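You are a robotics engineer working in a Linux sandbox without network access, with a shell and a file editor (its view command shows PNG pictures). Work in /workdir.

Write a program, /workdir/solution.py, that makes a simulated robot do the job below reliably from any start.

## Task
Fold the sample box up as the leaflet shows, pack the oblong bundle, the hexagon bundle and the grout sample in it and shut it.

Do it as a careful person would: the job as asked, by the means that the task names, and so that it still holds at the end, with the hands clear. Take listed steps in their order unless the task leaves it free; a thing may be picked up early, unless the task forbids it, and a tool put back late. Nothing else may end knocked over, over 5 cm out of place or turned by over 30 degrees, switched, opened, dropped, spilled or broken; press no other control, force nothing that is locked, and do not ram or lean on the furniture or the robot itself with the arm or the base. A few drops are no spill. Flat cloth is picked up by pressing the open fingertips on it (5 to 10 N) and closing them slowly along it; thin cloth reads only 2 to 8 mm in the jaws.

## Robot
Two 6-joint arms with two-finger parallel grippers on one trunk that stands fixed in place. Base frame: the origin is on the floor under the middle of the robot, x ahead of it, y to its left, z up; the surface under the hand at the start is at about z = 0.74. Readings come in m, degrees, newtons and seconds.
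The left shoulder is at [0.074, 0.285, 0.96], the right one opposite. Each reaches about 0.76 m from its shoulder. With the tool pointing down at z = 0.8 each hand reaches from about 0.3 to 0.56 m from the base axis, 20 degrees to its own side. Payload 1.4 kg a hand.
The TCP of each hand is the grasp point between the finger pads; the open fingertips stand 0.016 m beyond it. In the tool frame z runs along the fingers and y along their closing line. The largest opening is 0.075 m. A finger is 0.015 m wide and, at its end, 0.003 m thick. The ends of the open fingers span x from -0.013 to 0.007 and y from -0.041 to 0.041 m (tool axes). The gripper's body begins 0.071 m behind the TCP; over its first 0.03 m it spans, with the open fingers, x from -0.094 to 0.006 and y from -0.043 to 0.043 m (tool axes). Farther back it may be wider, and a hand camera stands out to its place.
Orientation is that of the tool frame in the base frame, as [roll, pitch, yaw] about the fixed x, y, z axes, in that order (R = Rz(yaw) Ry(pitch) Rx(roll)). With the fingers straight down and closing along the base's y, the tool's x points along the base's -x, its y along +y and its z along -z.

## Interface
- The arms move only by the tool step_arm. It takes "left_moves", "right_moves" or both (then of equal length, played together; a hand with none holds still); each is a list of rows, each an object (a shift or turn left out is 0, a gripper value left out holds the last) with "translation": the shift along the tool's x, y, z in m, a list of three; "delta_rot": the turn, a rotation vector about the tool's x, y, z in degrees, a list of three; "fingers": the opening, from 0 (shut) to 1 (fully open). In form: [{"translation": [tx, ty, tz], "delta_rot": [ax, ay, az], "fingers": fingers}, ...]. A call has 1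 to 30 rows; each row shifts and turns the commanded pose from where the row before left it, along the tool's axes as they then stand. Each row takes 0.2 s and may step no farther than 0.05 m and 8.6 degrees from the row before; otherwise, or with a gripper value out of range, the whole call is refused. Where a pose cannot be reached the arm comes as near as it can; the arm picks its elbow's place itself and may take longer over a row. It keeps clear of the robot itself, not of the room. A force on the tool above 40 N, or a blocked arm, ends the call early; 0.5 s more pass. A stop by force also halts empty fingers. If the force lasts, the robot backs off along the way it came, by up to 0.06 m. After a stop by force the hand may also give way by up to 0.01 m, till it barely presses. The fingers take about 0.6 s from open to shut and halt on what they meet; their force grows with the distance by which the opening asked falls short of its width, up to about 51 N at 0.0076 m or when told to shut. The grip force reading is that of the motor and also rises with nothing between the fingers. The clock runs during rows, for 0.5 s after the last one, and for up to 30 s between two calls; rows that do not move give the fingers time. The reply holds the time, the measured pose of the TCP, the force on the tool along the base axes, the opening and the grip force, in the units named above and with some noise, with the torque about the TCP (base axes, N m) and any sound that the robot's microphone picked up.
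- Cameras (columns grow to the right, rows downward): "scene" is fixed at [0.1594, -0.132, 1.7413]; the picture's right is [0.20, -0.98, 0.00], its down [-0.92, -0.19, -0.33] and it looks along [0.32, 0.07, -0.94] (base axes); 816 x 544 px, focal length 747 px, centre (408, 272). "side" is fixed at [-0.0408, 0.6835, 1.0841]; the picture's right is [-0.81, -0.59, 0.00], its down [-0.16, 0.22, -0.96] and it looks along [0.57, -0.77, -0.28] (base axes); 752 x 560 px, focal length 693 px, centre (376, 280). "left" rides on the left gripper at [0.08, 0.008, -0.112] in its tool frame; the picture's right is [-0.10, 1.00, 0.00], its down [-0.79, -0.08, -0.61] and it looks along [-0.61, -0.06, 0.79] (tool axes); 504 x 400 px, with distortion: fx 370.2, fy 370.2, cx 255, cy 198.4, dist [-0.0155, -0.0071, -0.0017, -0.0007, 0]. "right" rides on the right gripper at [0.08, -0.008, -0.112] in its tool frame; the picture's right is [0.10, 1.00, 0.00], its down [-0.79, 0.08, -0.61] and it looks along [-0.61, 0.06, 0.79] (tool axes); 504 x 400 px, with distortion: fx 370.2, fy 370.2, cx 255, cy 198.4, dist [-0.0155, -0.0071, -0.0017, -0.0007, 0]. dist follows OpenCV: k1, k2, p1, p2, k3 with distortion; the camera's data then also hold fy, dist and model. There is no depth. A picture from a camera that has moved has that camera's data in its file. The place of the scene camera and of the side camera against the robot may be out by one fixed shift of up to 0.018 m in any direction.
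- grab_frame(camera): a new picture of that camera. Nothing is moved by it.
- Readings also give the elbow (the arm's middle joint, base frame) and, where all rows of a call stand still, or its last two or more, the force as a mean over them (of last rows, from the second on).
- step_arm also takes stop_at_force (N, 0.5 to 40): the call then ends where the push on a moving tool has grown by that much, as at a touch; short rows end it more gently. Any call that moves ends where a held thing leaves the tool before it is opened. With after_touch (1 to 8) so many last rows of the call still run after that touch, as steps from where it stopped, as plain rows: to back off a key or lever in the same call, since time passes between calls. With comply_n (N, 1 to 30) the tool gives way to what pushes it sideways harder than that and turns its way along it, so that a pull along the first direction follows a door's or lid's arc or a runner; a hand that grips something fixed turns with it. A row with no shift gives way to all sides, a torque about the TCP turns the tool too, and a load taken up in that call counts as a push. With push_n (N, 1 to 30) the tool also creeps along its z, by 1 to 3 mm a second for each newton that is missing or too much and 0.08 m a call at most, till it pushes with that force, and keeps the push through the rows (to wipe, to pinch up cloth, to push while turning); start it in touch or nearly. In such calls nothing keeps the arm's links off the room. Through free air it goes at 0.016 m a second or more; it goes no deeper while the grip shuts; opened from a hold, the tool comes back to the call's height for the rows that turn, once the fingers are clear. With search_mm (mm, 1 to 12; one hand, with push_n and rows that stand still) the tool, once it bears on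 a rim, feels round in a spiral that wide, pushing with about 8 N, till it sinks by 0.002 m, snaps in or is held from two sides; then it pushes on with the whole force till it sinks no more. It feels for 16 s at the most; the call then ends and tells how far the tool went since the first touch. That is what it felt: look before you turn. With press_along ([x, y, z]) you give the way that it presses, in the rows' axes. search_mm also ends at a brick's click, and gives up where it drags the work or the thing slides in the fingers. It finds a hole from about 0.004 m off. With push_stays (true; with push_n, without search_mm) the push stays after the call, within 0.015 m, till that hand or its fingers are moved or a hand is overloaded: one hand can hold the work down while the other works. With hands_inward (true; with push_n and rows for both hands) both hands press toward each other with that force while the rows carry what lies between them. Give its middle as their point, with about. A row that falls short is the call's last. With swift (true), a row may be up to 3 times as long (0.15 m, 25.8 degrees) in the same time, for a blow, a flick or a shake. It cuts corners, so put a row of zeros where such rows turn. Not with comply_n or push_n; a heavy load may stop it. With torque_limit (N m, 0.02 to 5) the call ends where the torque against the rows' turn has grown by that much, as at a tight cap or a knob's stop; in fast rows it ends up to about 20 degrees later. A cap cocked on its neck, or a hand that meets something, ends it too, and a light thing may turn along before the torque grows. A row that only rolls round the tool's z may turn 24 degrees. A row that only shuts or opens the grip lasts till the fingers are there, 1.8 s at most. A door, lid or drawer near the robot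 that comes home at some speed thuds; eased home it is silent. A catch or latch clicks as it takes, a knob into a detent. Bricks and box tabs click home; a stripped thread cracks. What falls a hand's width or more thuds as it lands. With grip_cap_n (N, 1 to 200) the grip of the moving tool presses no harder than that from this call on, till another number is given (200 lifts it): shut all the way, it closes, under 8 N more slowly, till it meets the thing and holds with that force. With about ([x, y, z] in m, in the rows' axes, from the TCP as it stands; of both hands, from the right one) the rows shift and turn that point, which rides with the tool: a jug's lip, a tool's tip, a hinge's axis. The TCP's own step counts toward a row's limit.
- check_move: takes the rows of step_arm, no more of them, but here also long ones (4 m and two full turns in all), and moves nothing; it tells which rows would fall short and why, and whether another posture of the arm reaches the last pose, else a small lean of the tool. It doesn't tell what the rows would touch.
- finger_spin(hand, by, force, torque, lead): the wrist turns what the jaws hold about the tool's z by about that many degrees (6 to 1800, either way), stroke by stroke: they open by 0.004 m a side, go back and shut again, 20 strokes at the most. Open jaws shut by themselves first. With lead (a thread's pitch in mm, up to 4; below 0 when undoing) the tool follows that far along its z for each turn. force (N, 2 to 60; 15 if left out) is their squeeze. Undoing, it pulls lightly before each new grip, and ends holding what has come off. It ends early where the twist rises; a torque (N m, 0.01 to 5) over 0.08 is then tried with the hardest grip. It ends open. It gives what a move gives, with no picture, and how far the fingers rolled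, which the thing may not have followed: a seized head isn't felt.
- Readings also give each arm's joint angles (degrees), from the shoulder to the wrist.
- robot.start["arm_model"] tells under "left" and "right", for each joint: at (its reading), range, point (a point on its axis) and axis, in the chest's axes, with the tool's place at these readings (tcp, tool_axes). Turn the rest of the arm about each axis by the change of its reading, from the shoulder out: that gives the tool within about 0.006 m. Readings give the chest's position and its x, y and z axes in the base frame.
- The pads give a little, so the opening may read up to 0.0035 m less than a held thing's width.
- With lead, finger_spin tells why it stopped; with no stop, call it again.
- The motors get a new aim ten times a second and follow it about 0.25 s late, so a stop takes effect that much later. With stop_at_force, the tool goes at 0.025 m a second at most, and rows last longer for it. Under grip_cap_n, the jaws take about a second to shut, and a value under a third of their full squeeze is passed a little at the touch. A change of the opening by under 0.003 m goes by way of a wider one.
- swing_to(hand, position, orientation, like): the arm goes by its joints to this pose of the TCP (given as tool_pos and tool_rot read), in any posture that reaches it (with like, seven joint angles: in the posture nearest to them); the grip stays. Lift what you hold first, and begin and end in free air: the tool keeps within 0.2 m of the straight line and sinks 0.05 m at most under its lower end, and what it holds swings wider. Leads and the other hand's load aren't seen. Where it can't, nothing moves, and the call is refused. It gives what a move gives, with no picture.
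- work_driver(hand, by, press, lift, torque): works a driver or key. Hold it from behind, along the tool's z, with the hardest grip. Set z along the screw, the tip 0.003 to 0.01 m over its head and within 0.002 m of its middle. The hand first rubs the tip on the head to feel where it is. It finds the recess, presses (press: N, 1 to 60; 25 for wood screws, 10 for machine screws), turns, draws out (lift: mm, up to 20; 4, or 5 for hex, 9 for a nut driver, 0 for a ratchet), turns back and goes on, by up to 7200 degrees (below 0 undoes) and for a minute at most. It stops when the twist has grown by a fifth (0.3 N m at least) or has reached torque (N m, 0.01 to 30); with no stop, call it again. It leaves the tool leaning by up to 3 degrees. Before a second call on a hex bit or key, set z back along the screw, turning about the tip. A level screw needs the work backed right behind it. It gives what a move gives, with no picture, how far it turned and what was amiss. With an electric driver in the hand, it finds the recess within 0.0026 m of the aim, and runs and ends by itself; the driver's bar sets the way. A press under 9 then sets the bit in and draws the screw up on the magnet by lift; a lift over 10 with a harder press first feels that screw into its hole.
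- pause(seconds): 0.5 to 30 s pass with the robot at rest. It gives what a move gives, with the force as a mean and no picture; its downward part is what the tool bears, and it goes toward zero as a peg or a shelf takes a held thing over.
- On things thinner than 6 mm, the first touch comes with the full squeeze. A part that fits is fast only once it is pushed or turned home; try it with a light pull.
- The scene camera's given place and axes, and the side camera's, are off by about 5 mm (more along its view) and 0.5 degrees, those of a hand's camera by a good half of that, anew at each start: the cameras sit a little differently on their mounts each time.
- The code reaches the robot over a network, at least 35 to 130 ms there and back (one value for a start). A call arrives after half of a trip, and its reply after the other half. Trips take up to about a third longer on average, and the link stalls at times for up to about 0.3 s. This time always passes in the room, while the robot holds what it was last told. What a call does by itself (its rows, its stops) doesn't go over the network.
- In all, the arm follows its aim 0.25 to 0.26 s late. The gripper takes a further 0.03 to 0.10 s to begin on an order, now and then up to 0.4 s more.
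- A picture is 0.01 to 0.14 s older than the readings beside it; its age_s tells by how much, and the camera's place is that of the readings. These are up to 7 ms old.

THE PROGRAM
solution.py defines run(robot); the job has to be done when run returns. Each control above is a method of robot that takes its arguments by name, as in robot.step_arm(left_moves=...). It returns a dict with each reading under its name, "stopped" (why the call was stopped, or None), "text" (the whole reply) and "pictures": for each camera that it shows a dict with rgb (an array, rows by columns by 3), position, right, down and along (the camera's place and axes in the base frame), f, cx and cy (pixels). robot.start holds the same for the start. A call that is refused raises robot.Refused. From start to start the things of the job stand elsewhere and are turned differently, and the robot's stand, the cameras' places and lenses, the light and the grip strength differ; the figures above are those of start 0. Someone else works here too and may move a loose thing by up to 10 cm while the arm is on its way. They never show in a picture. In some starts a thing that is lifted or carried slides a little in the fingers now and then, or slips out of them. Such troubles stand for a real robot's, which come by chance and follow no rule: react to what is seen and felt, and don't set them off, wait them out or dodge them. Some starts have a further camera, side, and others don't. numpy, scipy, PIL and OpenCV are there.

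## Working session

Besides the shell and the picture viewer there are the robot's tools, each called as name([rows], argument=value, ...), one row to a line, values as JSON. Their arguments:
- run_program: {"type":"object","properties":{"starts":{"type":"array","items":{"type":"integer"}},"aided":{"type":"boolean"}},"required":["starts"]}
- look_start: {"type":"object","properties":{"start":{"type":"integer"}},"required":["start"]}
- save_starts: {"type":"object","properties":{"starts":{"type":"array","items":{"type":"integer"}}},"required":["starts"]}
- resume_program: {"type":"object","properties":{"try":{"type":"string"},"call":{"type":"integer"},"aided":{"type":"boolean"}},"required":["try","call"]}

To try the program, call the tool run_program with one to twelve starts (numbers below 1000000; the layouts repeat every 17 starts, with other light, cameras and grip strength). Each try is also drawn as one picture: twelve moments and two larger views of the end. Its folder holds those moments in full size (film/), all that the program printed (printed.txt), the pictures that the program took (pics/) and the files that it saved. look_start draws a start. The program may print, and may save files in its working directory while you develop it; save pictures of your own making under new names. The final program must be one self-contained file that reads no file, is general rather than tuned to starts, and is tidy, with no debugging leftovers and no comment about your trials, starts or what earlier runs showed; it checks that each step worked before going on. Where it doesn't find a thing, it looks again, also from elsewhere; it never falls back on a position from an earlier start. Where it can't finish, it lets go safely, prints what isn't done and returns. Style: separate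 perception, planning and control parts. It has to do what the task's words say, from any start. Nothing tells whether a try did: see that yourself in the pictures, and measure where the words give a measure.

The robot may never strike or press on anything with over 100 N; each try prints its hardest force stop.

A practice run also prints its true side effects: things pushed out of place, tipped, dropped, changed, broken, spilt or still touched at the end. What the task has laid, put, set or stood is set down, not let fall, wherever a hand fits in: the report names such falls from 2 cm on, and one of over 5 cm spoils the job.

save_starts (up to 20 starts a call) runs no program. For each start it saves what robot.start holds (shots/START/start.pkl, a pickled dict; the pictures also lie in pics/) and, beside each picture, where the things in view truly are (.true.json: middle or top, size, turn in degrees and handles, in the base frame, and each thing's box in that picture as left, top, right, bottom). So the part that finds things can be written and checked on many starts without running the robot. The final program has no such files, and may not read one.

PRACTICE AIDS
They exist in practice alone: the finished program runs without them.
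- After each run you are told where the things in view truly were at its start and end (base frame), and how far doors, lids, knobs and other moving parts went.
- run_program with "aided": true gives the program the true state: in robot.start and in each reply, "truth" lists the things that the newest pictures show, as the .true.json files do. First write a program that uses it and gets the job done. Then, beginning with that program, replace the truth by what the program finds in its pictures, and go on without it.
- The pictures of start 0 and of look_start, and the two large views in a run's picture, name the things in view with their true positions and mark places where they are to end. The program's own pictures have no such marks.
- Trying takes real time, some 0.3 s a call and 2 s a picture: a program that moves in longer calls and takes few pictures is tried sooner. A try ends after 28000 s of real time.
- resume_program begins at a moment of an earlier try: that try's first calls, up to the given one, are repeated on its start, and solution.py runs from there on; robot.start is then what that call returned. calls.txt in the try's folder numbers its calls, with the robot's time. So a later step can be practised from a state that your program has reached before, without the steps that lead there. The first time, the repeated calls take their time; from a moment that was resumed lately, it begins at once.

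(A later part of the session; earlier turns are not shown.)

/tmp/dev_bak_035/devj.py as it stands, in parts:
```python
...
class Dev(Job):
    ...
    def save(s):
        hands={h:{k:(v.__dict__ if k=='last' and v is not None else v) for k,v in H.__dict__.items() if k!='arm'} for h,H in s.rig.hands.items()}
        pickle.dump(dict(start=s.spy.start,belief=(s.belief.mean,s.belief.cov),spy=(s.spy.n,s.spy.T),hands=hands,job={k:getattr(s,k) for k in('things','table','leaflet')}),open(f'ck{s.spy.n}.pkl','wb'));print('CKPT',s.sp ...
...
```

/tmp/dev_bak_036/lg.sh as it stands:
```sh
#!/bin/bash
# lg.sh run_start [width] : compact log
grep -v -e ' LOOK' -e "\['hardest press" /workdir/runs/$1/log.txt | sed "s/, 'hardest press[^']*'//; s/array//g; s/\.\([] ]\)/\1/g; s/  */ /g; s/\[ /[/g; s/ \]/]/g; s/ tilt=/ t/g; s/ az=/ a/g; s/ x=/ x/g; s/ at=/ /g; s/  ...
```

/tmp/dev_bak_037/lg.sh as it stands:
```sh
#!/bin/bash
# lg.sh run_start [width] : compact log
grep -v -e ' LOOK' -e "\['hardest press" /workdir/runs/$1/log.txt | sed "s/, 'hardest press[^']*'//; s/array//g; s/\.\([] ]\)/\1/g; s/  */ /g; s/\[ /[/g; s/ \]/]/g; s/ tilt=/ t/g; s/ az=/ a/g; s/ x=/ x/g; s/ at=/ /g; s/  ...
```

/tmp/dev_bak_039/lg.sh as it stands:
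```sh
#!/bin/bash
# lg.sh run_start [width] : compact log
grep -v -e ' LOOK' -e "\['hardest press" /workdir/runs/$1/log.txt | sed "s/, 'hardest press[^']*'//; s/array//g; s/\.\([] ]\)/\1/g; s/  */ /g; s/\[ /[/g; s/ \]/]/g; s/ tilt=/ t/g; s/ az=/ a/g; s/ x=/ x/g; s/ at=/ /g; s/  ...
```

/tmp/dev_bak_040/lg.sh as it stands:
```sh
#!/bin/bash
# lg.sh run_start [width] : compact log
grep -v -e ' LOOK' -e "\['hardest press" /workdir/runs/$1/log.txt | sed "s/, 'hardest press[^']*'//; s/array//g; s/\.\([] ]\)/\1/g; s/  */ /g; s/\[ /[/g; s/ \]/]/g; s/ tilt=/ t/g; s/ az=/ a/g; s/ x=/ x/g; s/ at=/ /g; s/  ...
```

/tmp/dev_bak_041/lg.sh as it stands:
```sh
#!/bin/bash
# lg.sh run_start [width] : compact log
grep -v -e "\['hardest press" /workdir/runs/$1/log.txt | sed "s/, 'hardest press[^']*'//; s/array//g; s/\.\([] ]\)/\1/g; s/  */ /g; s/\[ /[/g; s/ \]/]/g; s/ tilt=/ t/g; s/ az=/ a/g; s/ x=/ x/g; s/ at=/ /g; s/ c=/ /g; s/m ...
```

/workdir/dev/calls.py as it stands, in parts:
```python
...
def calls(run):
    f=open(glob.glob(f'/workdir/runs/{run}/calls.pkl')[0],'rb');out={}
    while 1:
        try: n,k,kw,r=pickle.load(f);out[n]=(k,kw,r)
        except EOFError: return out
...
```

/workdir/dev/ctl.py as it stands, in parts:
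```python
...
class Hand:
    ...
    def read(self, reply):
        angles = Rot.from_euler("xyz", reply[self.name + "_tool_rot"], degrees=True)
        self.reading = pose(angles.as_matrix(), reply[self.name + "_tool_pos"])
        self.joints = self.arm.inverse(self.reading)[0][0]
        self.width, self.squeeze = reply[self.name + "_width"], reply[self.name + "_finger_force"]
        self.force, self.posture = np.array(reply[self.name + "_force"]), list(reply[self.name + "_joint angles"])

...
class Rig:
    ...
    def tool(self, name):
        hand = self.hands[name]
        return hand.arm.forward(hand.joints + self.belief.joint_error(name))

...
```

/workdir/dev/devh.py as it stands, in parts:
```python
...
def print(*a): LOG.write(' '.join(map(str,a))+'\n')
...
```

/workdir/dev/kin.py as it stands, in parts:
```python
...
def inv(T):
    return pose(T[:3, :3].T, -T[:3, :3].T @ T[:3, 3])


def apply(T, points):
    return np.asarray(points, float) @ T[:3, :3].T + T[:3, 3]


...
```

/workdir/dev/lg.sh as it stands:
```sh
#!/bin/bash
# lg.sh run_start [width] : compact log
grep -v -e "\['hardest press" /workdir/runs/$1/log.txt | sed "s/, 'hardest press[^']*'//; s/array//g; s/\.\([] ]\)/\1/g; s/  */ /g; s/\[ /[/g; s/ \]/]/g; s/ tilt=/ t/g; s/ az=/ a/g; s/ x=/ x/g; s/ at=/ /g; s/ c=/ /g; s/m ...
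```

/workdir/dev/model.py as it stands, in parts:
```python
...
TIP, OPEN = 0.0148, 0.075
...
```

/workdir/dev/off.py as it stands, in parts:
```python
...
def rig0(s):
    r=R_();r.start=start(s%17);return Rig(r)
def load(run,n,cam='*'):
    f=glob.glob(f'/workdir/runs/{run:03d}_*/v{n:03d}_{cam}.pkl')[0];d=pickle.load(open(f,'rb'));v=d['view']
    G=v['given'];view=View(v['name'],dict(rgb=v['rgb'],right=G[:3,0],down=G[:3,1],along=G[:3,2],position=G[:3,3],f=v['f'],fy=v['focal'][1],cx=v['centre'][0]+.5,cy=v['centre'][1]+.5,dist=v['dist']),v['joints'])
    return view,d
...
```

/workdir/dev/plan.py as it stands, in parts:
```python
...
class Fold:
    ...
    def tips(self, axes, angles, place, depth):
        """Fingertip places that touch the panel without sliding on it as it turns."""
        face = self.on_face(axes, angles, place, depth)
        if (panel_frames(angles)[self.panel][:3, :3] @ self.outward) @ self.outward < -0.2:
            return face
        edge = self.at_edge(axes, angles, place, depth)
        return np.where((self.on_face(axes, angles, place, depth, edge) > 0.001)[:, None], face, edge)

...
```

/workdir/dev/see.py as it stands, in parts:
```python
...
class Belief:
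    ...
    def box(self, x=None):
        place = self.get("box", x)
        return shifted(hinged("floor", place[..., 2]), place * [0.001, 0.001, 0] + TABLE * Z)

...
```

```bash
cd /workdir; dev/lg.sh 041_start3 150 | sed -n '/packing the grout/,$p' | head -60; echo; dev/lg.sh 041_start7 150 | sed -n '/packing the grout/,$p' | head -40
```

```text
DONE packing the grout sample 858 t=1197 cpu=223
P 858 raise 0.30 l 0.30 0.0 t24 a90 x-140 | -
863 L rls 116-13 124-19 188-0 box 6 -1 -1 
 887 over back=90 lid=40 nw=102 2
895 L lrs 173-0 97-7 184-0 box 6 -2 -1 back=43 lid=23/20
P 895 tuck 2.04 r 2.01 -30.0 t28 a-180 x180 | l 0.02 -30.0 t0 a-180 x-150
900 L lrs 89-0 89-26 174-0 AMISS 1.0** box 6 -2 -1 
 920 over nw=102 2
925 L lrs 40-0 52-0 84-0 box 6 -1 -1 back=92/90 lid=65/66
 940 tucked back=87 flap=109 lid=86 nw=102 2 l: w=0.0 [3 2 -2] r: w=40.7 [7 -0 0]
 949 pressed back=88 flap=86 lid=94 nw=102 2 l: w=0.0 [-0 0 -0] r: w=59.7 [9 -0 -0]
958 L lrs 220-0 131-0 129-0 box 5 -2 -1 back=86/88 lid=87/94 nw=93/102 fw=93/98
P 958 tuck 0.30 r 0.21 -30.0 t7 a-180 x180 | l 0.08 -30.0 t12 a60 x179
963 L lrs 195-0 63-26 108-0 AMISS 1.3** box 5 -2 -1 lid=87/94 nw=93/102 fw=93/98
 967 over fw=98 lid=94 nw=102 2 r: w=74.5 [2 1 2]
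972 L lrs 96-1 41-0 65-0 box 5 -2 -1 back=89/88 lid=90/94 nw=93/102
 982 pressed lid=94 nw=102 2 l: w=0.0 [3 -0 1] r: w=61.4 [4 -0 0]
991 L lrs 215-1 134-0 130-0 box 5 -2 -1 back=86/88 lid=87/94 nw=93/102 fw=93/98
P 991 tuck 0.32 r 0.12 0.0 t14 a-180 x180 | l 0.07 0.0 t12 a60 x-120
996 L lrs 202-0 43-26 112-0 AMISS 1.6** box 4 -2 -1 lid=85/94 flap=90/86 nw=93/102
 1002 over fw=98 flap=86 lid=94 nw=102 2 r: w=74.5 [6 2 2]
1007 L lrs 36-1 41-8 67-1 box 4 -2 -1 back=91/88 lid=88/94 flap=90/86 nw=93/102
 1017 pressed back=88 fbe=90 flap=85 lid=94 nbe=90 nw=102 2 l: w=0.0 [-0 1 1] r: w=61.3 [7 -0 2]
1026 L lrs 222-0 132-0 131-0 box 5 -2 -1 back=86/88 lid=87/94 nw=93/102 fw=93/98
P 1026 tuck 0.24 r 0.19 0.0 t14 a-180 x180 | l 0.05 0.0 t12 a90 x-151
1031 L lrs 196-0 49-21 109-0 AMISS 1.2** box 5 -3 0 lid=87/94 nw=93/102
 1037 over fw=98 flap=86 lid=94 nw=102 2 r: w=74.7 [6 2 4]
1042 L lrs 63-0 15-5 76-1 box 4 -2 -1 back=91/88 lid=87/94 nbe=84/90 nw=93/102 fbe=85/90
 1052 pressed back=88 fbe=90 flap=86 lid=94 nbe=90 nw=102 2 l: w=0.3 [-0 -1 2] r: w=61.7 [6 1 1]
1061 L lrs 218-0 137-0 133-0 box 5 -3 -1 back=86/88 lid=87/94 nw=93/102 fw=93/98
P 1061 tuck 0.45 r 0.20 0.0 t14 a-180 x180 | l 0.25 0.0 t24 a120 x-176
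1066 L lrs 198-0 46-22 107-0 AMISS 1.3** box 5 -3 0 lid=88/94 nw=93/102
 1073 over fw=98 lid=94 nw=102 2 r: w=74.9 [7 1 5]
1078 L lrs 86-1 17-6 77-0 box 4 -3 -1 back=92/88 lid=86/94 nbe=84/90 nw=93/102 fbe=85/90
 1087 pressed back=88 fbe=90 flap=85 lid=94 nbe=90 nw=102 2 l: w=0.1 [1 -0 1] r: w=61.5 [5 -0 1]
1096 L lrs 223-0 130-0 132-0 box 5 -2 -1 back=86/88 lid=87/94 nw=93/102 fw=93/98
DONE shutting the lid 1096 t=1538 cpu=301
FAILURE shutting the lid

DONE packing the grout sample 883 t=1277 cpu=230
P 883 raise 0.32 l 0.32 -50.0 t24 a112 x-138 | -
888 L rls 48-0 103-8 150-0 box 2 -16 -2 nw=110/103
 912 over back=90 front=90 inner=92 lid=41 nw=103 2
920 L lrs 168-0 177-0 156-0 box 2 -15 -2 back=44/46 lid=22/20 nw=110/103
P 920 tuck 2.38 r 2.34 -30.0 t28 a-180 x180 | l 0.04 -30.0 t12 a120 x-150
925 L lrs 93-0 111-9 133-0 box 3 -16 -2 nw=110/103
 945 over inner=92 nw=103 2
950 L lrs 46-2 73-14 78-0 box 3 -15 -2 back=91/90 lid=63/64 nw=110/103
 969 tucked back=87 flap=14 inner=93 lid=90 nw=102 2 l: w=0.0 [1 -2 2] r: w=37.9 [1 3 -2]
 978 pressed back=88 flap=5 inner=93 lid=91 nw=102 2 l: w=0.0 [0 -4 2] r: w=61.4 [4 0 -5]
987 L lrs 127-27 78-17 72-22 AMISS 1.0** box 2 -16 -1 back=27 lid=86/55 flap=14/29 fw=91/98
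992 L lrs 82-47 128-16 86-21 AMISS 2.0** box 2 -17 -2 back=27/51 lid=83/55 flap=6/29 fw=92/98
997 L lrs 92-36 95-0 102-2 AMISS 1.4** box 2 -17 -2 lid=62/55 flap=8/29 nbe=89 fbe=89 fw=99/98
P 997 tuck 1.36 r 1.19 0.0 t21 a-180 x180 | l 0.17 0.0 t24 a90 x-125
1003 L lrs 94-7 120-32 87-1 AMISS 1.0** box 2 -17 -2 lid=60/55 flap=16/29 nbe=89/89 fbe=88/89
shutting the lid: the card does not give
1024 L lrs 63-1 105-17 63-11 box 0 -1 -2 back=76/53 lid=37/57 flap=16/29 nbe=87/89 nw=128/103~7 fbe=86 fw=98/99
1029 L lrs 82-37 108-17 81-28 AMISS 1.5** box 1 -17 -3 back=68/53 lid=38/57 flap=62/29 nbe=87/89 nw=103/103 fbe=85
1034 L lrs 83-28 99-9 84-0 AMISS 1.2** box 1 -17 -2 back=60/53 lid=46/57 flap=46/29 nbe=87/89~6 nw=104/103 fbe=87 fw=99/99
P 1034 tuck 0.87 r 0.72 -30.0 t21 a-180 x180 | l 0.15 -30.0 t12 a90 x180
1040 L lrs 89-39 88-8 76-0 AMISS 1.5** box 1 -17 -2 back=58/53 lid=48/57 flap=45/29 nbe=87/89 fbe=88/89
shutting the lid: the card does not give
1061 L lrs 86-0 75-1 42-0 AMISS 1.1** box 0 -17 -2 back=59/52 lid=49/56 flap=45/29~20 nbe=95/89~5 nw=114/103 fbe=93 fw=100/99
1066 L lrs 93-0 154-8 125-0 * box 1 -18 -2 flap=27/29 nbe=95/89~7 fbe=93~6 fw=101/99
1071 L lrs 47-0 85-1 103-0 box 0 -19 -2 nbe=95~7 fbe=93/89~6 fw=100/99
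P 1071 tuck 0.58 r 0.52 0.0 t21 a-180 x180 | l 0.06 0.0 t12 a120 x-150
1077 L lrs 91-0 86-2 84-0 box 1 -19 -2 nbe=95/89 fbe=93/89
shutting the lid: the card does not give
1096 L lrs 105-0 179-1 115-0 box -1 -19 -2 back=53/52 lid=55/56 flap=25/29 nbe=95/89~5 nw=105/103 fbe=93/89~5 fw=100/99
1102 L lrs 99-0 87-0 104-0 box -1 -19 -3 flap=30/29 nbe=92 fbe=90
P 1102 tuck 0.77 r 0.52 0.0 t14 a-180 x180 | l 0.25 0.0 t24 a120 x-176
1107 L lrs 110-0 90-16 65-0 box -1 -19 -2 nbe=92/89
shutting the lid: the card does not give
1126 L lrs 0-0 133-0 102-0 AMISS 1.7** box -3 -19 -2 back=53/52 lid=55/56 flap=26/30 nbe=92/89 nw=104/103 fbe=90/89 fw=100/99
1131 L lrs 113-0 153-0 135-0 box -3 -19 -2 flap=28/30 nbe=91/89 fbe=90 fw=101/99
DONE shutting the lid 1131 t=1698 cpu=376
FAILURE shutting the lid
```

```bash
cd /workdir; cat dev/mont.py; python3 dev/mont.py 041_start3 3 1500 o0958 o0991; cp /tmp/m.png /tmp/m1.png; ls runs/041_start7/pics | awk -F_ '$1>940 && $1<990' | grep png | tr '\n' ' '
```

```text
import sys,glob
from PIL import Image,ImageDraw
# mont.py run cols width name...
run=glob.glob('/workdir/runs/'+(sys.argv[1] if '_' in sys.argv[1] else '%03d_*'%int(sys.argv[1])))[0];cols=int(sys.argv[2]);w=int(sys.argv[3])
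fs=[]
for n in sys.argv[4:]: fs+=sorted(glob.glob(f'{run}/pics/{n}*.png')+glob.glob(f'{run}/{n}*.png')+glob.glob(f'{run}/{n}*.jpg'))
h=int(w*.78);M=Image.new('RGB',(cols*w,-(-len(fs)//cols)*h))
for i,f in enumerate(fs):
    im=Image.open(f).convert('RGB');k=min(w/im.width,h/im.height);im=im.resize((int(im.width*k),int(im.height*k)),Image.LANCZOS);ImageDraw.Draw(im).text((3,3),f.split('/')[-1],fill=(255,255,0));M.paste(im,(i%cols*w,i//cols*h))
M.save('/tmp/m.png')
945_left.png 946_right.png 952_left.png 953_right.png 954_scene.png 957_left.png 958_right.png 959_scene.png 978_left.png 979_right.png 982_left.png 983_right.png 984_scene.png 
```

View /tmp/m1.png

```text
read_image /tmp/m1.png failed: ret.returncode=1, ret.stderr=b'convert: the picture is 4500x2340 pixels; each side may be at most 4096\n'
```

```bash
cd /workdir; python3 dev/mont.py 041_start3 3 600 o0958 o0972; cp /tmp/m.png /tmp/m1.png; python3 dev/mont.py 041_start7 3 520 o0950 o0987 ; cp /tmp/m.png /tmp/m2.png
```

```text
(no output)
```

View /tmp/m1.png

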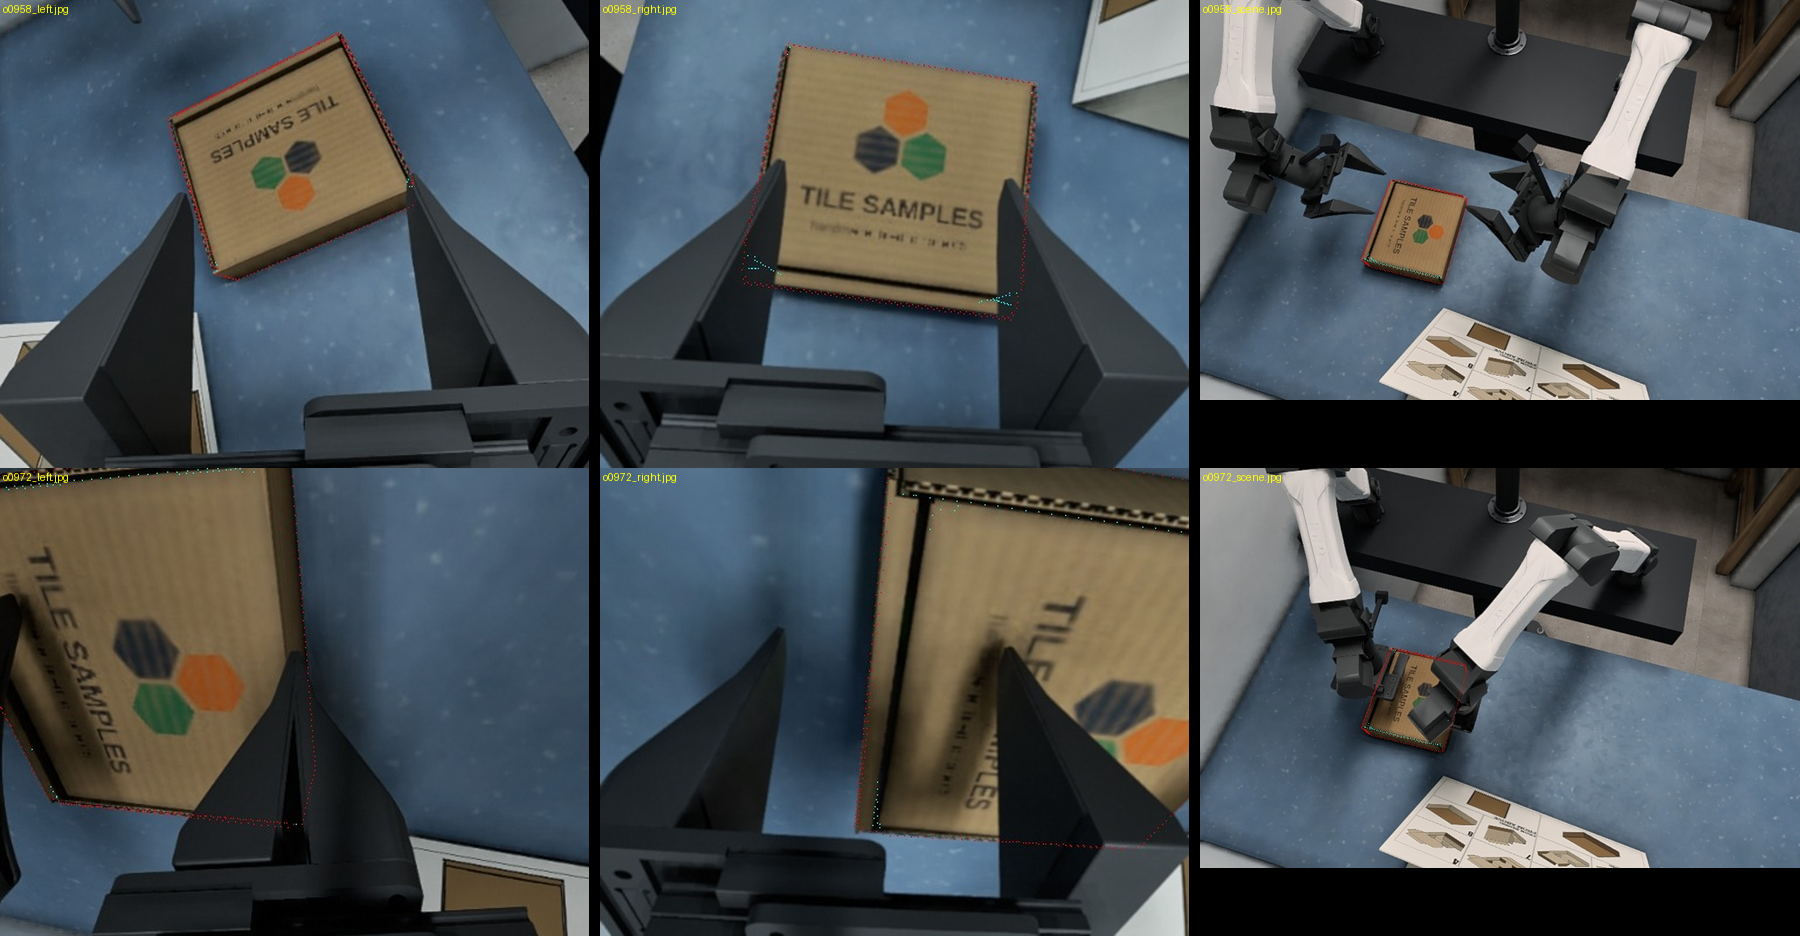

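View /tmp/m2.png

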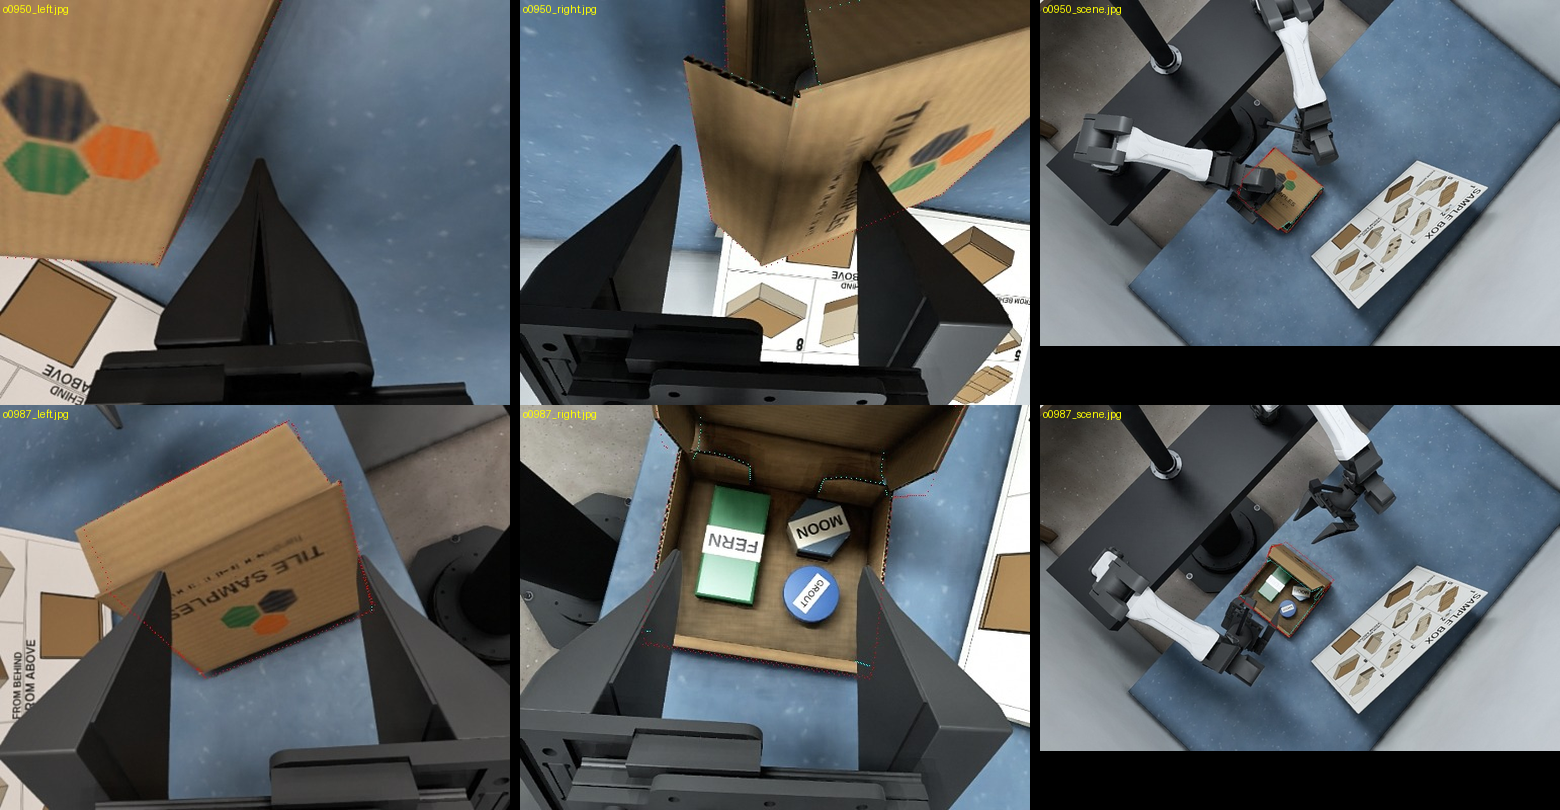

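```bash
cd /workdir; cat dev/calls.py; cat dev/ctl.py
```

```text
import sys,pickle,glob
exec(open('/workdir/dev/off.py').read())
def calls(run):
    f=open(glob.glob(f'/workdir/runs/{run}/calls.pkl')[0],'rb');out={}
    while 1:
        try: n,k,kw,r=pickle.load(f);out[n]=(k,kw,r)
        except EOFError: return out
if __name__=='__main__':
    C=calls(sys.argv[1])
    for n in range(int(sys.argv[2]),int(sys.argv[3])+1):
        if n in C:
            k,kw,r=C[n];print(n,k,{a:(len(b) if isinstance(b,list) else b) for a,b in kw.items()},r['time_s'],r['stopped'])
            for h in HANDS: print('    ',h[0],np.array(r[h+'_tool_pos'])*1000,r[h+'_tool_rot'],r[h+'_force'],r[h+'_joint angles'],r[h+'_width'])


# ----------------------------------------------------------------------------- control

FRICTION_LAG = np.array([0.3, 0.8, 0.6, 0.6, 0.5, 0.5])


def as_row(change, fingers):
    return {"translation": change[:3, 3].tolist(), "delta_rot": rotvec(change[:3, :3]).tolist(), "fingers": fingers}


class Step:
    """A true pose for the tool, the force it is to exert there (at a point given in tool axes) and its opening."""

    def __init__(self, tool, force=(0, 0, 0), at=(0, 0, TIP), fingers=None):
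        self.tool, self.force, self.at, self.fingers = tool, np.array(force, float), np.array(at, float), fingers

    def rows_to(self, other, speed):
        way = np.linalg.norm(other.tool[:3, 3] - self.tool[:3, 3])
        angle = np.linalg.norm(rotvec(self.tool[:3, :3].T @ other.tool[:3, :3]))
        way = max(way, 0 if None in (self.fingers, other.fingers) else abs(self.fingers - other.fingers) * OPEN / 2)
        return max(way / (0.2 * speed), angle / min(8.0, 2.5 + 40 * speed), np.linalg.norm(other.force - self.force) / 5, 1)

    def toward(self, other, share):
        mix = lambda a, b: a + (b - a) * share
        fingers = other.fingers if None in (self.fingers, other.fingers) else mix(self.fingers, other.fingers)
        return Step(blend(self.tool, other.tool, share), mix(self.force, other.force), mix(self.at, other.at), fingers)


class Hand:
    """One arm: turns true poses into commands, making up for its joints' offsets, friction and softness."""

    def __init__(self, name, arm, reading):
        self.name, self.arm = name, arm
        self.read(reading)
        self.command, self.aimed, self.way = self.reading, self.joints, np.zeros(6)
        self.lag = np.array([-FRICTION_LAG, FRICTION_LAG])
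        self.trim = np.zeros(6)
        self.last, self.asked = None, 1.0

    def read(self, reply):
        angles = Rot.from_euler("xyz", reply[self.name + "_tool_rot"], degrees=True)
        self.reading = pose(angles.as_matrix(), reply[self.name + "_tool_pos"])
        self.joints = self.arm.inverse(self.reading)[0][0]
        self.width, self.squeeze = reply[self.name + "_width"], reply[self.name + "_finger_force"]
        self.force, self.posture = np.array(reply[self.name + "_force"]), list(reply[self.name + "_joint angles"])

    def load(self, joints, step):
        """The joints' deflection (degrees) that exerts the step's force."""
        points, axes = self.arm.axes(joints)
        return np.cross(axes, apply(step.tool, step.at) - points) @ step.force / STIFFNESS

    def force_for(self, shift):
        """The force that would bend the arm so far at the last step's point."""
        points, axes = self.arm.axes(self.joints)
        levers = np.cross(axes, apply(self.last.tool, self.last.at) - points)
        return np.linalg.solve(levers.T / np.degrees(STIFFNESS) @ levers + 0.0003 * np.eye(3), shift)

    def row(self, step, error):
        true = self.arm.inverse(step.tool)[0][0]
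        joints = true - error
        change = joints - self.aimed
        self.way = np.clip(self.way + change / 0.15, -1, 1)
        self.trim *= np.exp(-np.abs(change) / 3)
        self.aimed, self.last = joints, step
        lead = self.lag[0] + (self.lag[1] - self.lag[0]) * (self.way + 1) / 2
        limits = self.arm.range
        goal = np.clip(joints + lead + self.trim + self.load(true, step), limits[:, 0] + 0.3, limits[:, 1] - 0.3)
        return self.arm.forward(goal)


class Rig:
    """The robot with what it believes: moves both arms along true poses and takes pictures."""

    def __init__(self, robot):
        self.robot, start = robot, robot.start
        chest = pose(np.array(start["chest axes"]).T, start["chest position"])
        self.hands = {h: Hand(h, Arm(start["arm_model"][h], chest), start) for h in HANDS}
        self.casts = {name: View(name, picture).cast() for name, picture in start["pictures"].items()}
        mounts = {h: inv(self.hands[h].reading) @ View(h, start["pictures"][h]).given for h in HANDS}
        self.belief = Belief({h: self.hands[h].arm for h in HANDS}, mounts)
        self.clicks, self.bumps, self.unsure = 0, 0, set()

    def tool(self, name):
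        hand = self.hands[name]
        return hand.arm.forward(hand.joints + self.belief.joint_error(name))

    def view(self, camera, picture=None):
        picture = picture or self.robot.grab_frame(camera=camera)["pictures"][camera]
        view = View(camera, picture, cast=self.casts[camera])
        if camera in HANDS:
            view.joints = self.hands[camera].arm.inverse(view.given @ inv(self.belief.mounts[camera]))[0][0]
        return view

    def _fill(self, ways, speed):
        """Steps at the rows' pace, blended between the given ones; a shorter way waits at its end."""
        before = {name: self.hands[name].last or Step(self.tool(name)) for name in ways}
        steps = {name: [] for name in ways}
        for k in range(max(map(len, ways.values()))):
            after = {name: way[min(k, len(way) - 1)] for name, way in ways.items()}
            count = int(np.ceil(max(before[name].rows_to(after[name], speed) for name in ways) - 1e-6))
            for name in ways:
                steps[name] += [before[name].toward(after[name], (i + 1) / count) for i in range(count)]
            before = after
        return steps

    def move(self, speed=0.15, options=None, **ways):
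        """Move one hand or both through their steps. Tells why the move was stopped, if it was."""
        steps = self._fill({name: [s if isinstance(s, Step) else Step(s) for s in (way if isinstance(way, list) else [way])]
                            for name, way in ways.items()}, speed)
        goals, before = {}, {name: self.hands[name].joints for name in steps}
        for name, way in steps.items():
            hand, error = self.hands[name], self.belief.joint_error(name)
            goals[name] = [(hand.row(step, error), step.fingers) for step in way]
        stop = self._send(goals, options or {})
        for name in steps:
            self.belief.arm_moved(name, float(np.exp(-np.abs(self.hands[name].joints - before[name]).max() / 40)))
        return stop

    def _send(self, goals, options):
        rows = {name: [] for name in goals}
        for goal in zip(*goals.values()):
            deltas = [inv(self.hands[name].command) @ T for name, (T, _) in zip(goals, goal)]
            parts = int(max(max(np.linalg.norm(D[:3, 3]) / 0.049, np.linalg.norm(rotvec(D[:3, :3])) / 8.5) for D in deltas)) + 1
            for name, (T, fingers) in zip(goals, goal):
                hand = self.hands[name]
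                origin = hand.command
                if fingers is not None and (abs(fingers - hand.asked) * OPEN > 0.0031 or fingers in (0, 1)):
                    hand.asked = float(0 if fingers < 0.042 else 1 if fingers > 0.958 else fingers)
                for i in range(parts):
                    target = blend(origin, T, (i + 1) / parts)
                    D, hand.command = inv(hand.command) @ target, target
                    rows[name].append(as_row(D, hand.asked))
        for first in range(0, len(next(iter(rows.values()))), 30):
            reply = self.robot.step_arm(**{n + "_moves": r[first:first + 30] for n, r in rows.items()}, **options)
            self.note(reply)
            if reply["stopped"] or "out of reach" in reply["text"]:
                self.unsure = set(HANDS) - set(goals if "is now the measured one" in reply["text"] else ())
                self.regain()
                self.bumps += not reply["stopped"]
                return reply["stopped"] or "out of reach"
        return None

    def objects_to(self, ways):
        """Whether the robot would cut these ways short to keep clear of itself."""
        rows = {}
        for name, way in ways.items():
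            hand, picks = self.hands[name], np.unique(np.linspace(0, len(way) - 1, 28).astype(int))
            joints = hand.arm.inverse(np.array(way)[picks])[0] - self.belief.joint_error(name)
            poses = [hand.command] + [hand.arm.forward(q) for q in joints]
            rows[name + "_moves"] = [as_row(inv(A) @ B, hand.asked) for A, B in zip(poses, poses[1:])]
        try:
            return "fall short" in self.robot.check_move(**rows)["text"]
        except self.robot.Refused:
            return True

    def wait(self, seconds):
        self.note(self.robot.pause(seconds=seconds))

    def note(self, reply):
        self.clicks += sum(line.count("click") for line in reply["text"].splitlines() if line.startswith("heard"))
        for hand in self.hands.values():
            hand.read(reply)

    def regain(self):
        """After a call that was cut short, make the measured poses the commanded ones, where the robot hasn't done so."""
        for hand in self.hands.values():
            hand.command = hand.reading
        for name, hand in self.hands.items():
            if name in self.unsure:
                angles = Rot.from_matrix(hand.command[:3, :3]).as_euler("xyz", degrees=True).tolist()
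                try:
                    self.note(self.robot.swing_to(hand=name, position=hand.command[:3, 3].tolist(), orientation=angles, like=hand.posture))
                    self.unsure.discard(name)
                except self.robot.Refused as refusal:
                    print("the %s arm's command is uncertain: %s" % (name, refusal))
            hand.aimed, hand.way, hand.trim, hand.last = hand.joints, np.zeros(6), np.zeros(6), Step(self.tool(name))

    def learn_friction(self, name):
        """After a free move: what each joint still lacks tells its friction in the direction it came from."""
        hand = self.hands[name]
        lack = np.clip(hand.aimed - hand.joints + hand.trim, -0.6, 0.6)
        hand.lag += 0.3 * lack * np.array([hand.way < -0.99, hand.way > 0.99])
        hand.trim -= 0.3 * lack * (np.abs(hand.way) > 0.99)

    def miss(self, name, point=(0, 0, TIP)):
        return apply(self.hands[name].last.tool, point) - apply(self.tool(name), point)

    def settle(self, *names, within=0.0015, tries=3):
        """Nudge the joints that rest off their aim until the fingertips are where they were sent."""
        for _ in range(tries):
            goals = {}
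            for name in names:
                if np.linalg.norm(self.miss(name)) > within:
                    hand, error = self.hands[name], self.belief.joint_error(name)
                    hand.row(hand.last, error)
                    lack = hand.aimed - hand.joints
                    lack = np.clip(lack, -1, 1) * (np.abs(lack) > 0.08)
                    same = np.sign(lack) * hand.way > 0.5
                    hand.trim += np.where(same, lack, 0.3 * lack)
                    hand.way = np.where(same | (lack == 0), hand.way, np.clip(hand.way + 1.4 * np.sign(lack), -1, 1))
                    goals[name] = [(hand.row(hand.last, error), None)]
            if not goals:
                return
            self._send(goals, {})
```

```bash
cd /workdir/dev; cat off.py | head -20; cat > tips.py <<'E'
# tips.py run a b hand : fingertips in the believed box frame
import sys,gzip,glob,pickle,re
exec(open('/workdir/dev/calls.py').read().split("if __name__")[0])
run,a,b,h=sys.argv[1],int(sys.argv[2]),int(sys.argv[3]),{'l':'left','r':'right'}[sys.argv[4]]
S=int(run.split('start')[1]);C=calls(run)
fs=sorted(glob.glob(f'/workdir/runs/{run}/w*.pkl.gz'))
rig=rig0(S if S<17 else 0);B=rig.belief
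for n in range(a,b+1):
    f=[f for f in fs if int(f[-11:-7])<n][-1];W=pickle.load(gzip.open(f));B.mean=W['after'][0]
    if n in C:
        k,kw,r=C[n];H=rig.hands[h];H.read(r);T=inv(B.box())@rig.tool(h)
        print(n,k[:4],*[(1000*apply(T,[0,s*H.width/2,TIP])).round().astype(int) for s in (-1,1)],'w%.0f'%(1000*H.width),'F',(B.box()[:3,:3].T@H.force).round())
E
python3 tips.py 041_start7 940 970 r; echo; python3 tips.py 041_start3 916 941 r
```

```text
import sys,glob,pickle;sys.path.insert(0,'/workdir/dev')
from util import *
for f in('kin','model','shape','see','track','place','plan','ctl'): exec(open(f'/workdir/dev/{f}.py').read())
np.set_printoptions(precision=1,suppress=True,linewidth=200)
class R_:pass
def rig0(s):
    r=R_();r.start=start(s%17);return Rig(r)
def load(run,n,cam='*'):
    f=glob.glob(f'/workdir/runs/{run:03d}_*/v{n:03d}_{cam}.pkl')[0];d=pickle.load(open(f,'rb'));v=d['view']
    G=v['given'];view=View(v['name'],dict(rgb=v['rgb'],right=G[:3,0],down=G[:3,1],along=G[:3,2],position=G[:3,3],f=v['f'],fy=v['focal'][1],cx=v['centre'][0]+.5,cy=v['centre'][1]+.5,dist=v['dist']),v['joints'])
    return view,d
SITES=pickle.load(open('/workdir/dev/sites.pkl','rb'))
def scene0(s,at=None,free=False,**angles):
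    rig=rig0(s);T=truth(s);t=T['sample box'];at=at or (*t['centre'][:2],t['yaw'])
    table,leaf=SITES[s];things={k:pose(turn(Z,T[k]['yaw']),T[k]['centre']) for k in ITEMS}
    if free: table=rectangle(0.1,1,-.6,1);leaf=pose(p=(1.2,0,TABLE));things={}
    return Scene({h:rig.hands[h].arm for h in HANDS},np.array(rig.robot.start['pictures']['scene']['position']),table,leaf,things,pose(turn(Z,at[2]),[at[0],at[1],TABLE]),{**dict.fromkeys(CREASES,0.0),**{k.replace('_',' '):v for k,v in angles.items()}})
def say(o):
    if o is None: return '-'
    R=o.keys[1][:3,:3];return f"{o.hand[0]} c={o.cost:.2f} at={np.round(np.array(o.made_of[1] if isinstance(o.made_of,tuple) else o.made_of)*1000)} tilt={tilt_of(R):.0f} az={np.degrees(np.arctan2(-R[1,2],-R[0,2])):.0f} x={np.degrees(np.arctan2(R[1,0],R[0,0])):.0f}"
940 step [-31 -77 134] [-31  -2 135] w75 F [2. 2. 2.]
941 step [-31 -85 126] [-32 -10 127] w75 F [1. 3. 1.]
942 step [-31 -93 117] [-32 -18 117] w75 F [0. 1. 1.]
943 step [ -31 -100  105] [-32 -25 105] w75 F [0. 1. 2.]
947 step [-31 -98 105] [-31 -23 105] w75 F [-2. -0.  0.]
951 step [-28 -98 107] [-28 -23 107] w74 F [-1. -1.  0.]
952 step [-28 -98 106] [-28 -23 107] w74 F [-2. -1.  2.]
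953 step [-30 -86 104] [-29 -30 104] w56 F [-1. -1.  1.]
954 step [-30 -83  97] [-30 -31 102] w52 F [2. 0. 0.]
955 step [-31 -79  94] [-31 -28 104] w53 F [3. 1. 1.]
956 step [-34 -69  90] [-34 -25 103] w46 F [ 1. -0.  2.]
957 step [-34 -67  87] [-34 -29 103] w42 F [ 0. -4.  1.]
958 step [-34 -68  83] [-34 -33  99] w38 F [-3. -6.  3.]
959 step [-34 -69  79] [-33 -34  97] w38 F [-1. -6.  3.]
960 step [-34 -69  76] [-33 -35  94] w38 F [-1. -6.  4.]
961 step [-34 -70  73] [-33 -36  92] w38 F [-1. -7.  6.]
962 step [-33 -70  69] [-33 -38  90] w38 F [-2. -9.  6.]
963 step [-33 -70  66] [-32 -38  88] w39 F [-2. -8.  7.]
964 step [-31 -67  65] [-31 -36  87] w38 F [-3. -9.  8.]
965 step [-31 -68  63] [-31 -37  86] w38 F [-4. -9. 10.]
966 step [-31 -68  62] [-31 -38  85] w38 F [-4. -8. 13.]
967 step [-31 -69  61] [-31 -38  84] w38 F [-3. -7. 12.]
970 step [-32 -88  62] [-32 -39  75] w50 F [-1. -1. -0.]

916 step [-32 -90 124] [-32 -15 124] w75 F [3. 3. 1.]
917 step [-32 -98 109] [-32 -23 109] w75 F [-2.  1.  1.]
918 step [ -32 -102  103] [-32 -27 103] w75 F [-0.  1.  1.]
922 step [ -32 -101  102] [-32 -26 102] w75 F [-0. -1.  2.]
926 step [ -31 -100  102] [-32 -26 103] w75 F [-0.  0.  1.]
927 step [ -31 -100  102] [-32 -26 103] w75 F [-0.  1.  2.]
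928 step [-33 -88 102] [-33 -32 102] w56 F [-2. -2.  1.]
929 step [-33 -82  97] [-33 -30 103] w52 F [1. 1. 2.]
930 step [-36 -77  92] [-36 -30 102] w48 F [ 1. -0.  1.]
931 step [-36 -73  89] [-36 -31 102] w44 F [ 1. -1.  0.]
932 step [-36 -68  89] [-36 -30 104] w41 F [ 1. -4.  1.]
933 step [-37 -66  82] [-36 -29 100] w41 F [-1. -4.  4.]
934 step [-36 -66  77] [-36 -30  96] w40 F [ 0. -5.  2.]
935 step [-36 -66  74] [-36 -31  94] w40 F [-1. -4.  3.]
936 step [-37 -67  66] [-36 -33  88] w40 F [ 0. -5.  2.]
937 step [-37 -67  60] [-36 -34  83] w41 F [-1. -5.  1.]
938 step [-37 -67  57] [-36 -34  82] w41 F [-0. -6.  2.]
941 step [-34 -88  62] [-34 -42  75] w48 F [ 0. -1. -0.]
```

```bash
cd /workdir; ls runs/041_start3/pics | awk -F_ '$1>915 && $1<960' | grep png | tr '\n' ' '; python3 dev/mont.py 041_start7 3 500 953_ 957_ 958_ 978_ 979_ 982_; cp /tmp/m.png /tmp/m2.png; for s in 0 8 11 1; do dev/lg.sh 041_start$s 130 | sed -n '/packing the grout/,$p' | grep -e tucked -e 'P .* tuck' -e ' L ' | tail -5; done
```

```text
923_left.png 924_right.png 930_left.png 931_right.png 932_scene.png 935_left.png 936_right.png 937_scene.png 956_left.png 957_right.png P 877 tuck 2.27 r 2.23 -30.0 t28 a-180 x180 | l 0.04 -30.0 t12 a120 x-150
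883 L lrs 100-0 90-9 116-0 box 3 12 2 
909 L lrs 64-0 60-2 124-0 box 3 13 2 back=91/90 lid=65/65
 923 tucked back=87 flap=104 lid=86 2 l: w=0.2 [-2 2 -1] r: w=41.1 [9 1 1]
939 L lrs 144-2 126-2 138-1 box 3 12 2 back=87 lid=91/94 nw=93/103 fw=93/98
P 854 tuck 2.23 r 2.19 -30.0 t28 a-180 x180 | l 0.04 -30.0 t12 a120 x-150
859 L lrs 0-0 89-18 117-0 box 2 -4 -1 
884 L lrs 63-0 69-0 61-0 box 3 -4 -1 back=91/90 lid=66/66
 898 tucked back=87 flap=108 inner=86 lid=84 nw=102 top=93 2 l: w=0.0 [-2 -3 3] r: w=38.5 [4 -3 0]
915 L lrs 206-0 147-0 123-0 box 2 -5 -1 back=87 lid=86/93 nw=93/102 fw=93/98
P 940 tuck 2.07 r 2.03 -30.0 t28 a-180 x180 | l 0.04 -30.0 t12 a120 x-150
946 L lrs 96-0 91-17 171-0 box -5 -8 -1 
974 L lrs 61-0 63-9 112-0 box -6 -7 -1 back=91/90 lid=68/68
 1001 tucked back=86 flap=117 lid=79 2 l: w=0.0 [-4 -2 1] r: w=37.8 [-7 -7 -4]
1018 L lrs 154-1 115-0 166-1 box -5 -8 -1 back=87 lid=88/95 nw=93/102 fw=93/100
P 991 tuck 2.39 r 2.35 -30.0 t28 a-180 x180 | l 0.04 -30.0 t12 a120 x-150
997 L lrs 0-0 100-16 71-0 box -5 1 0 
1024 L lrs 70-0 73-9 76-0 box -4 1 0 back=90/90 lid=67/67
 1039 tucked back=87 flap=110 lid=83 2 l: w=0.1 [0 -1 1] r: w=38.7 [2 -3 -2]
1056 L lrs 150-0 134-0 86-0 box -5 0 0 back=84 lid=90/94 nw=93/103
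```

View /tmp/m2.png

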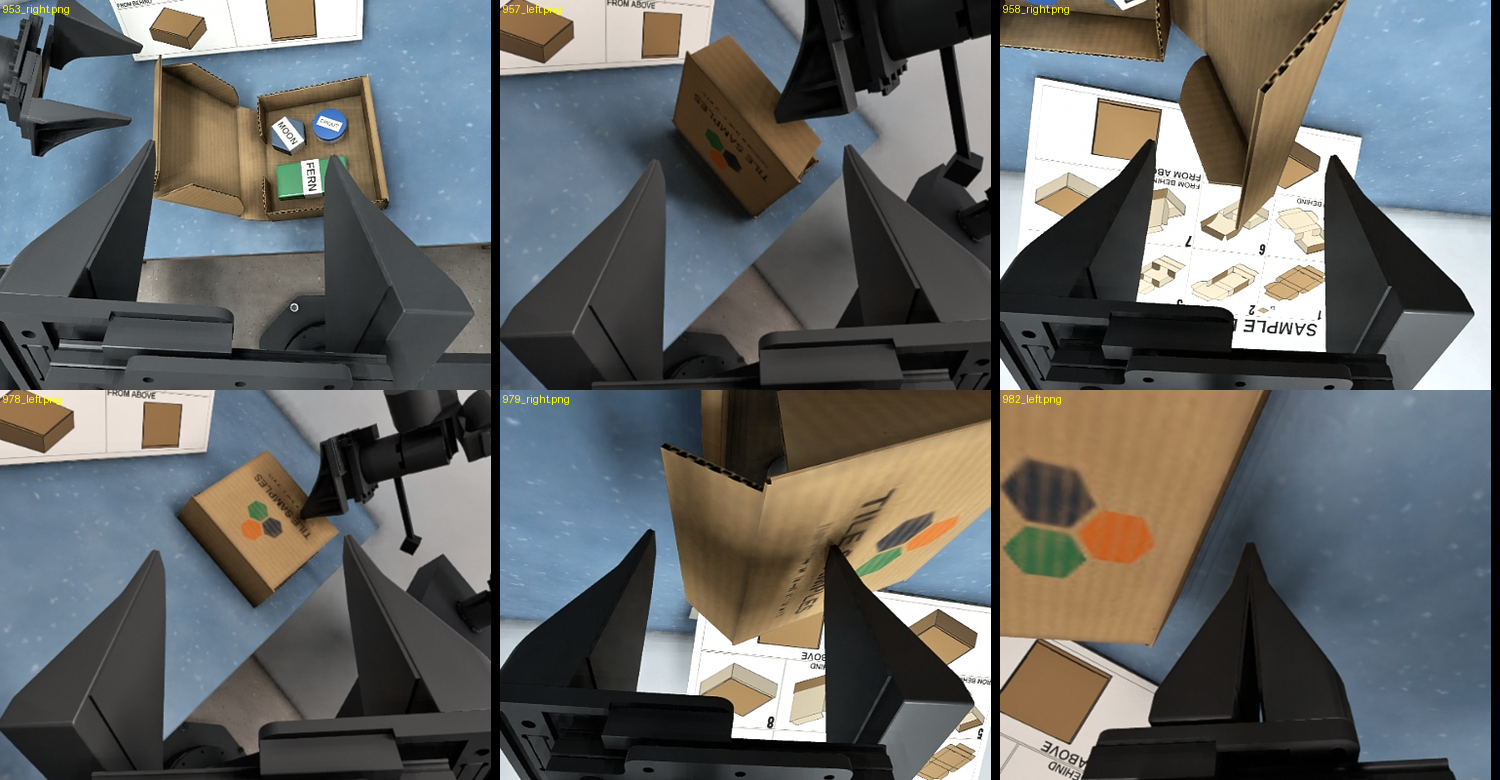

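```bash
cd /workdir; ls runs/041_start7/pics | awk -F_ '$1+0>984 && $1+0<1020' | grep png | tr '\n' ' '; python3 - <<'E'
import glob
from PIL import Image
fs=[f for f in sorted(glob.glob('runs/041_start7/pics/*.png')) if 984<int(f.split('/')[-1].split('_')[0])<1005][:2]+['runs/041_start3/pics/956_left.png','runs/041_start3/pics/957_right.png']
print(fs)
M=Image.new('RGB',(1400,1110))
for i,f in enumerate(fs): M.paste(Image.open(f).resize((700,555),Image.LANCZOS),(i%2*700,i//2*555))
M.save('/tmp/m2.png')
E
```

```text
1002_left.png 1003_right.png 1011_left.png 1012_right.png 1019_left.png ['runs/041_start7/pics/1002_left.png', 'runs/041_start7/pics/1003_right.png', 'runs/041_start3/pics/956_left.png', 'runs/041_start3/pics/957_right.png']
```

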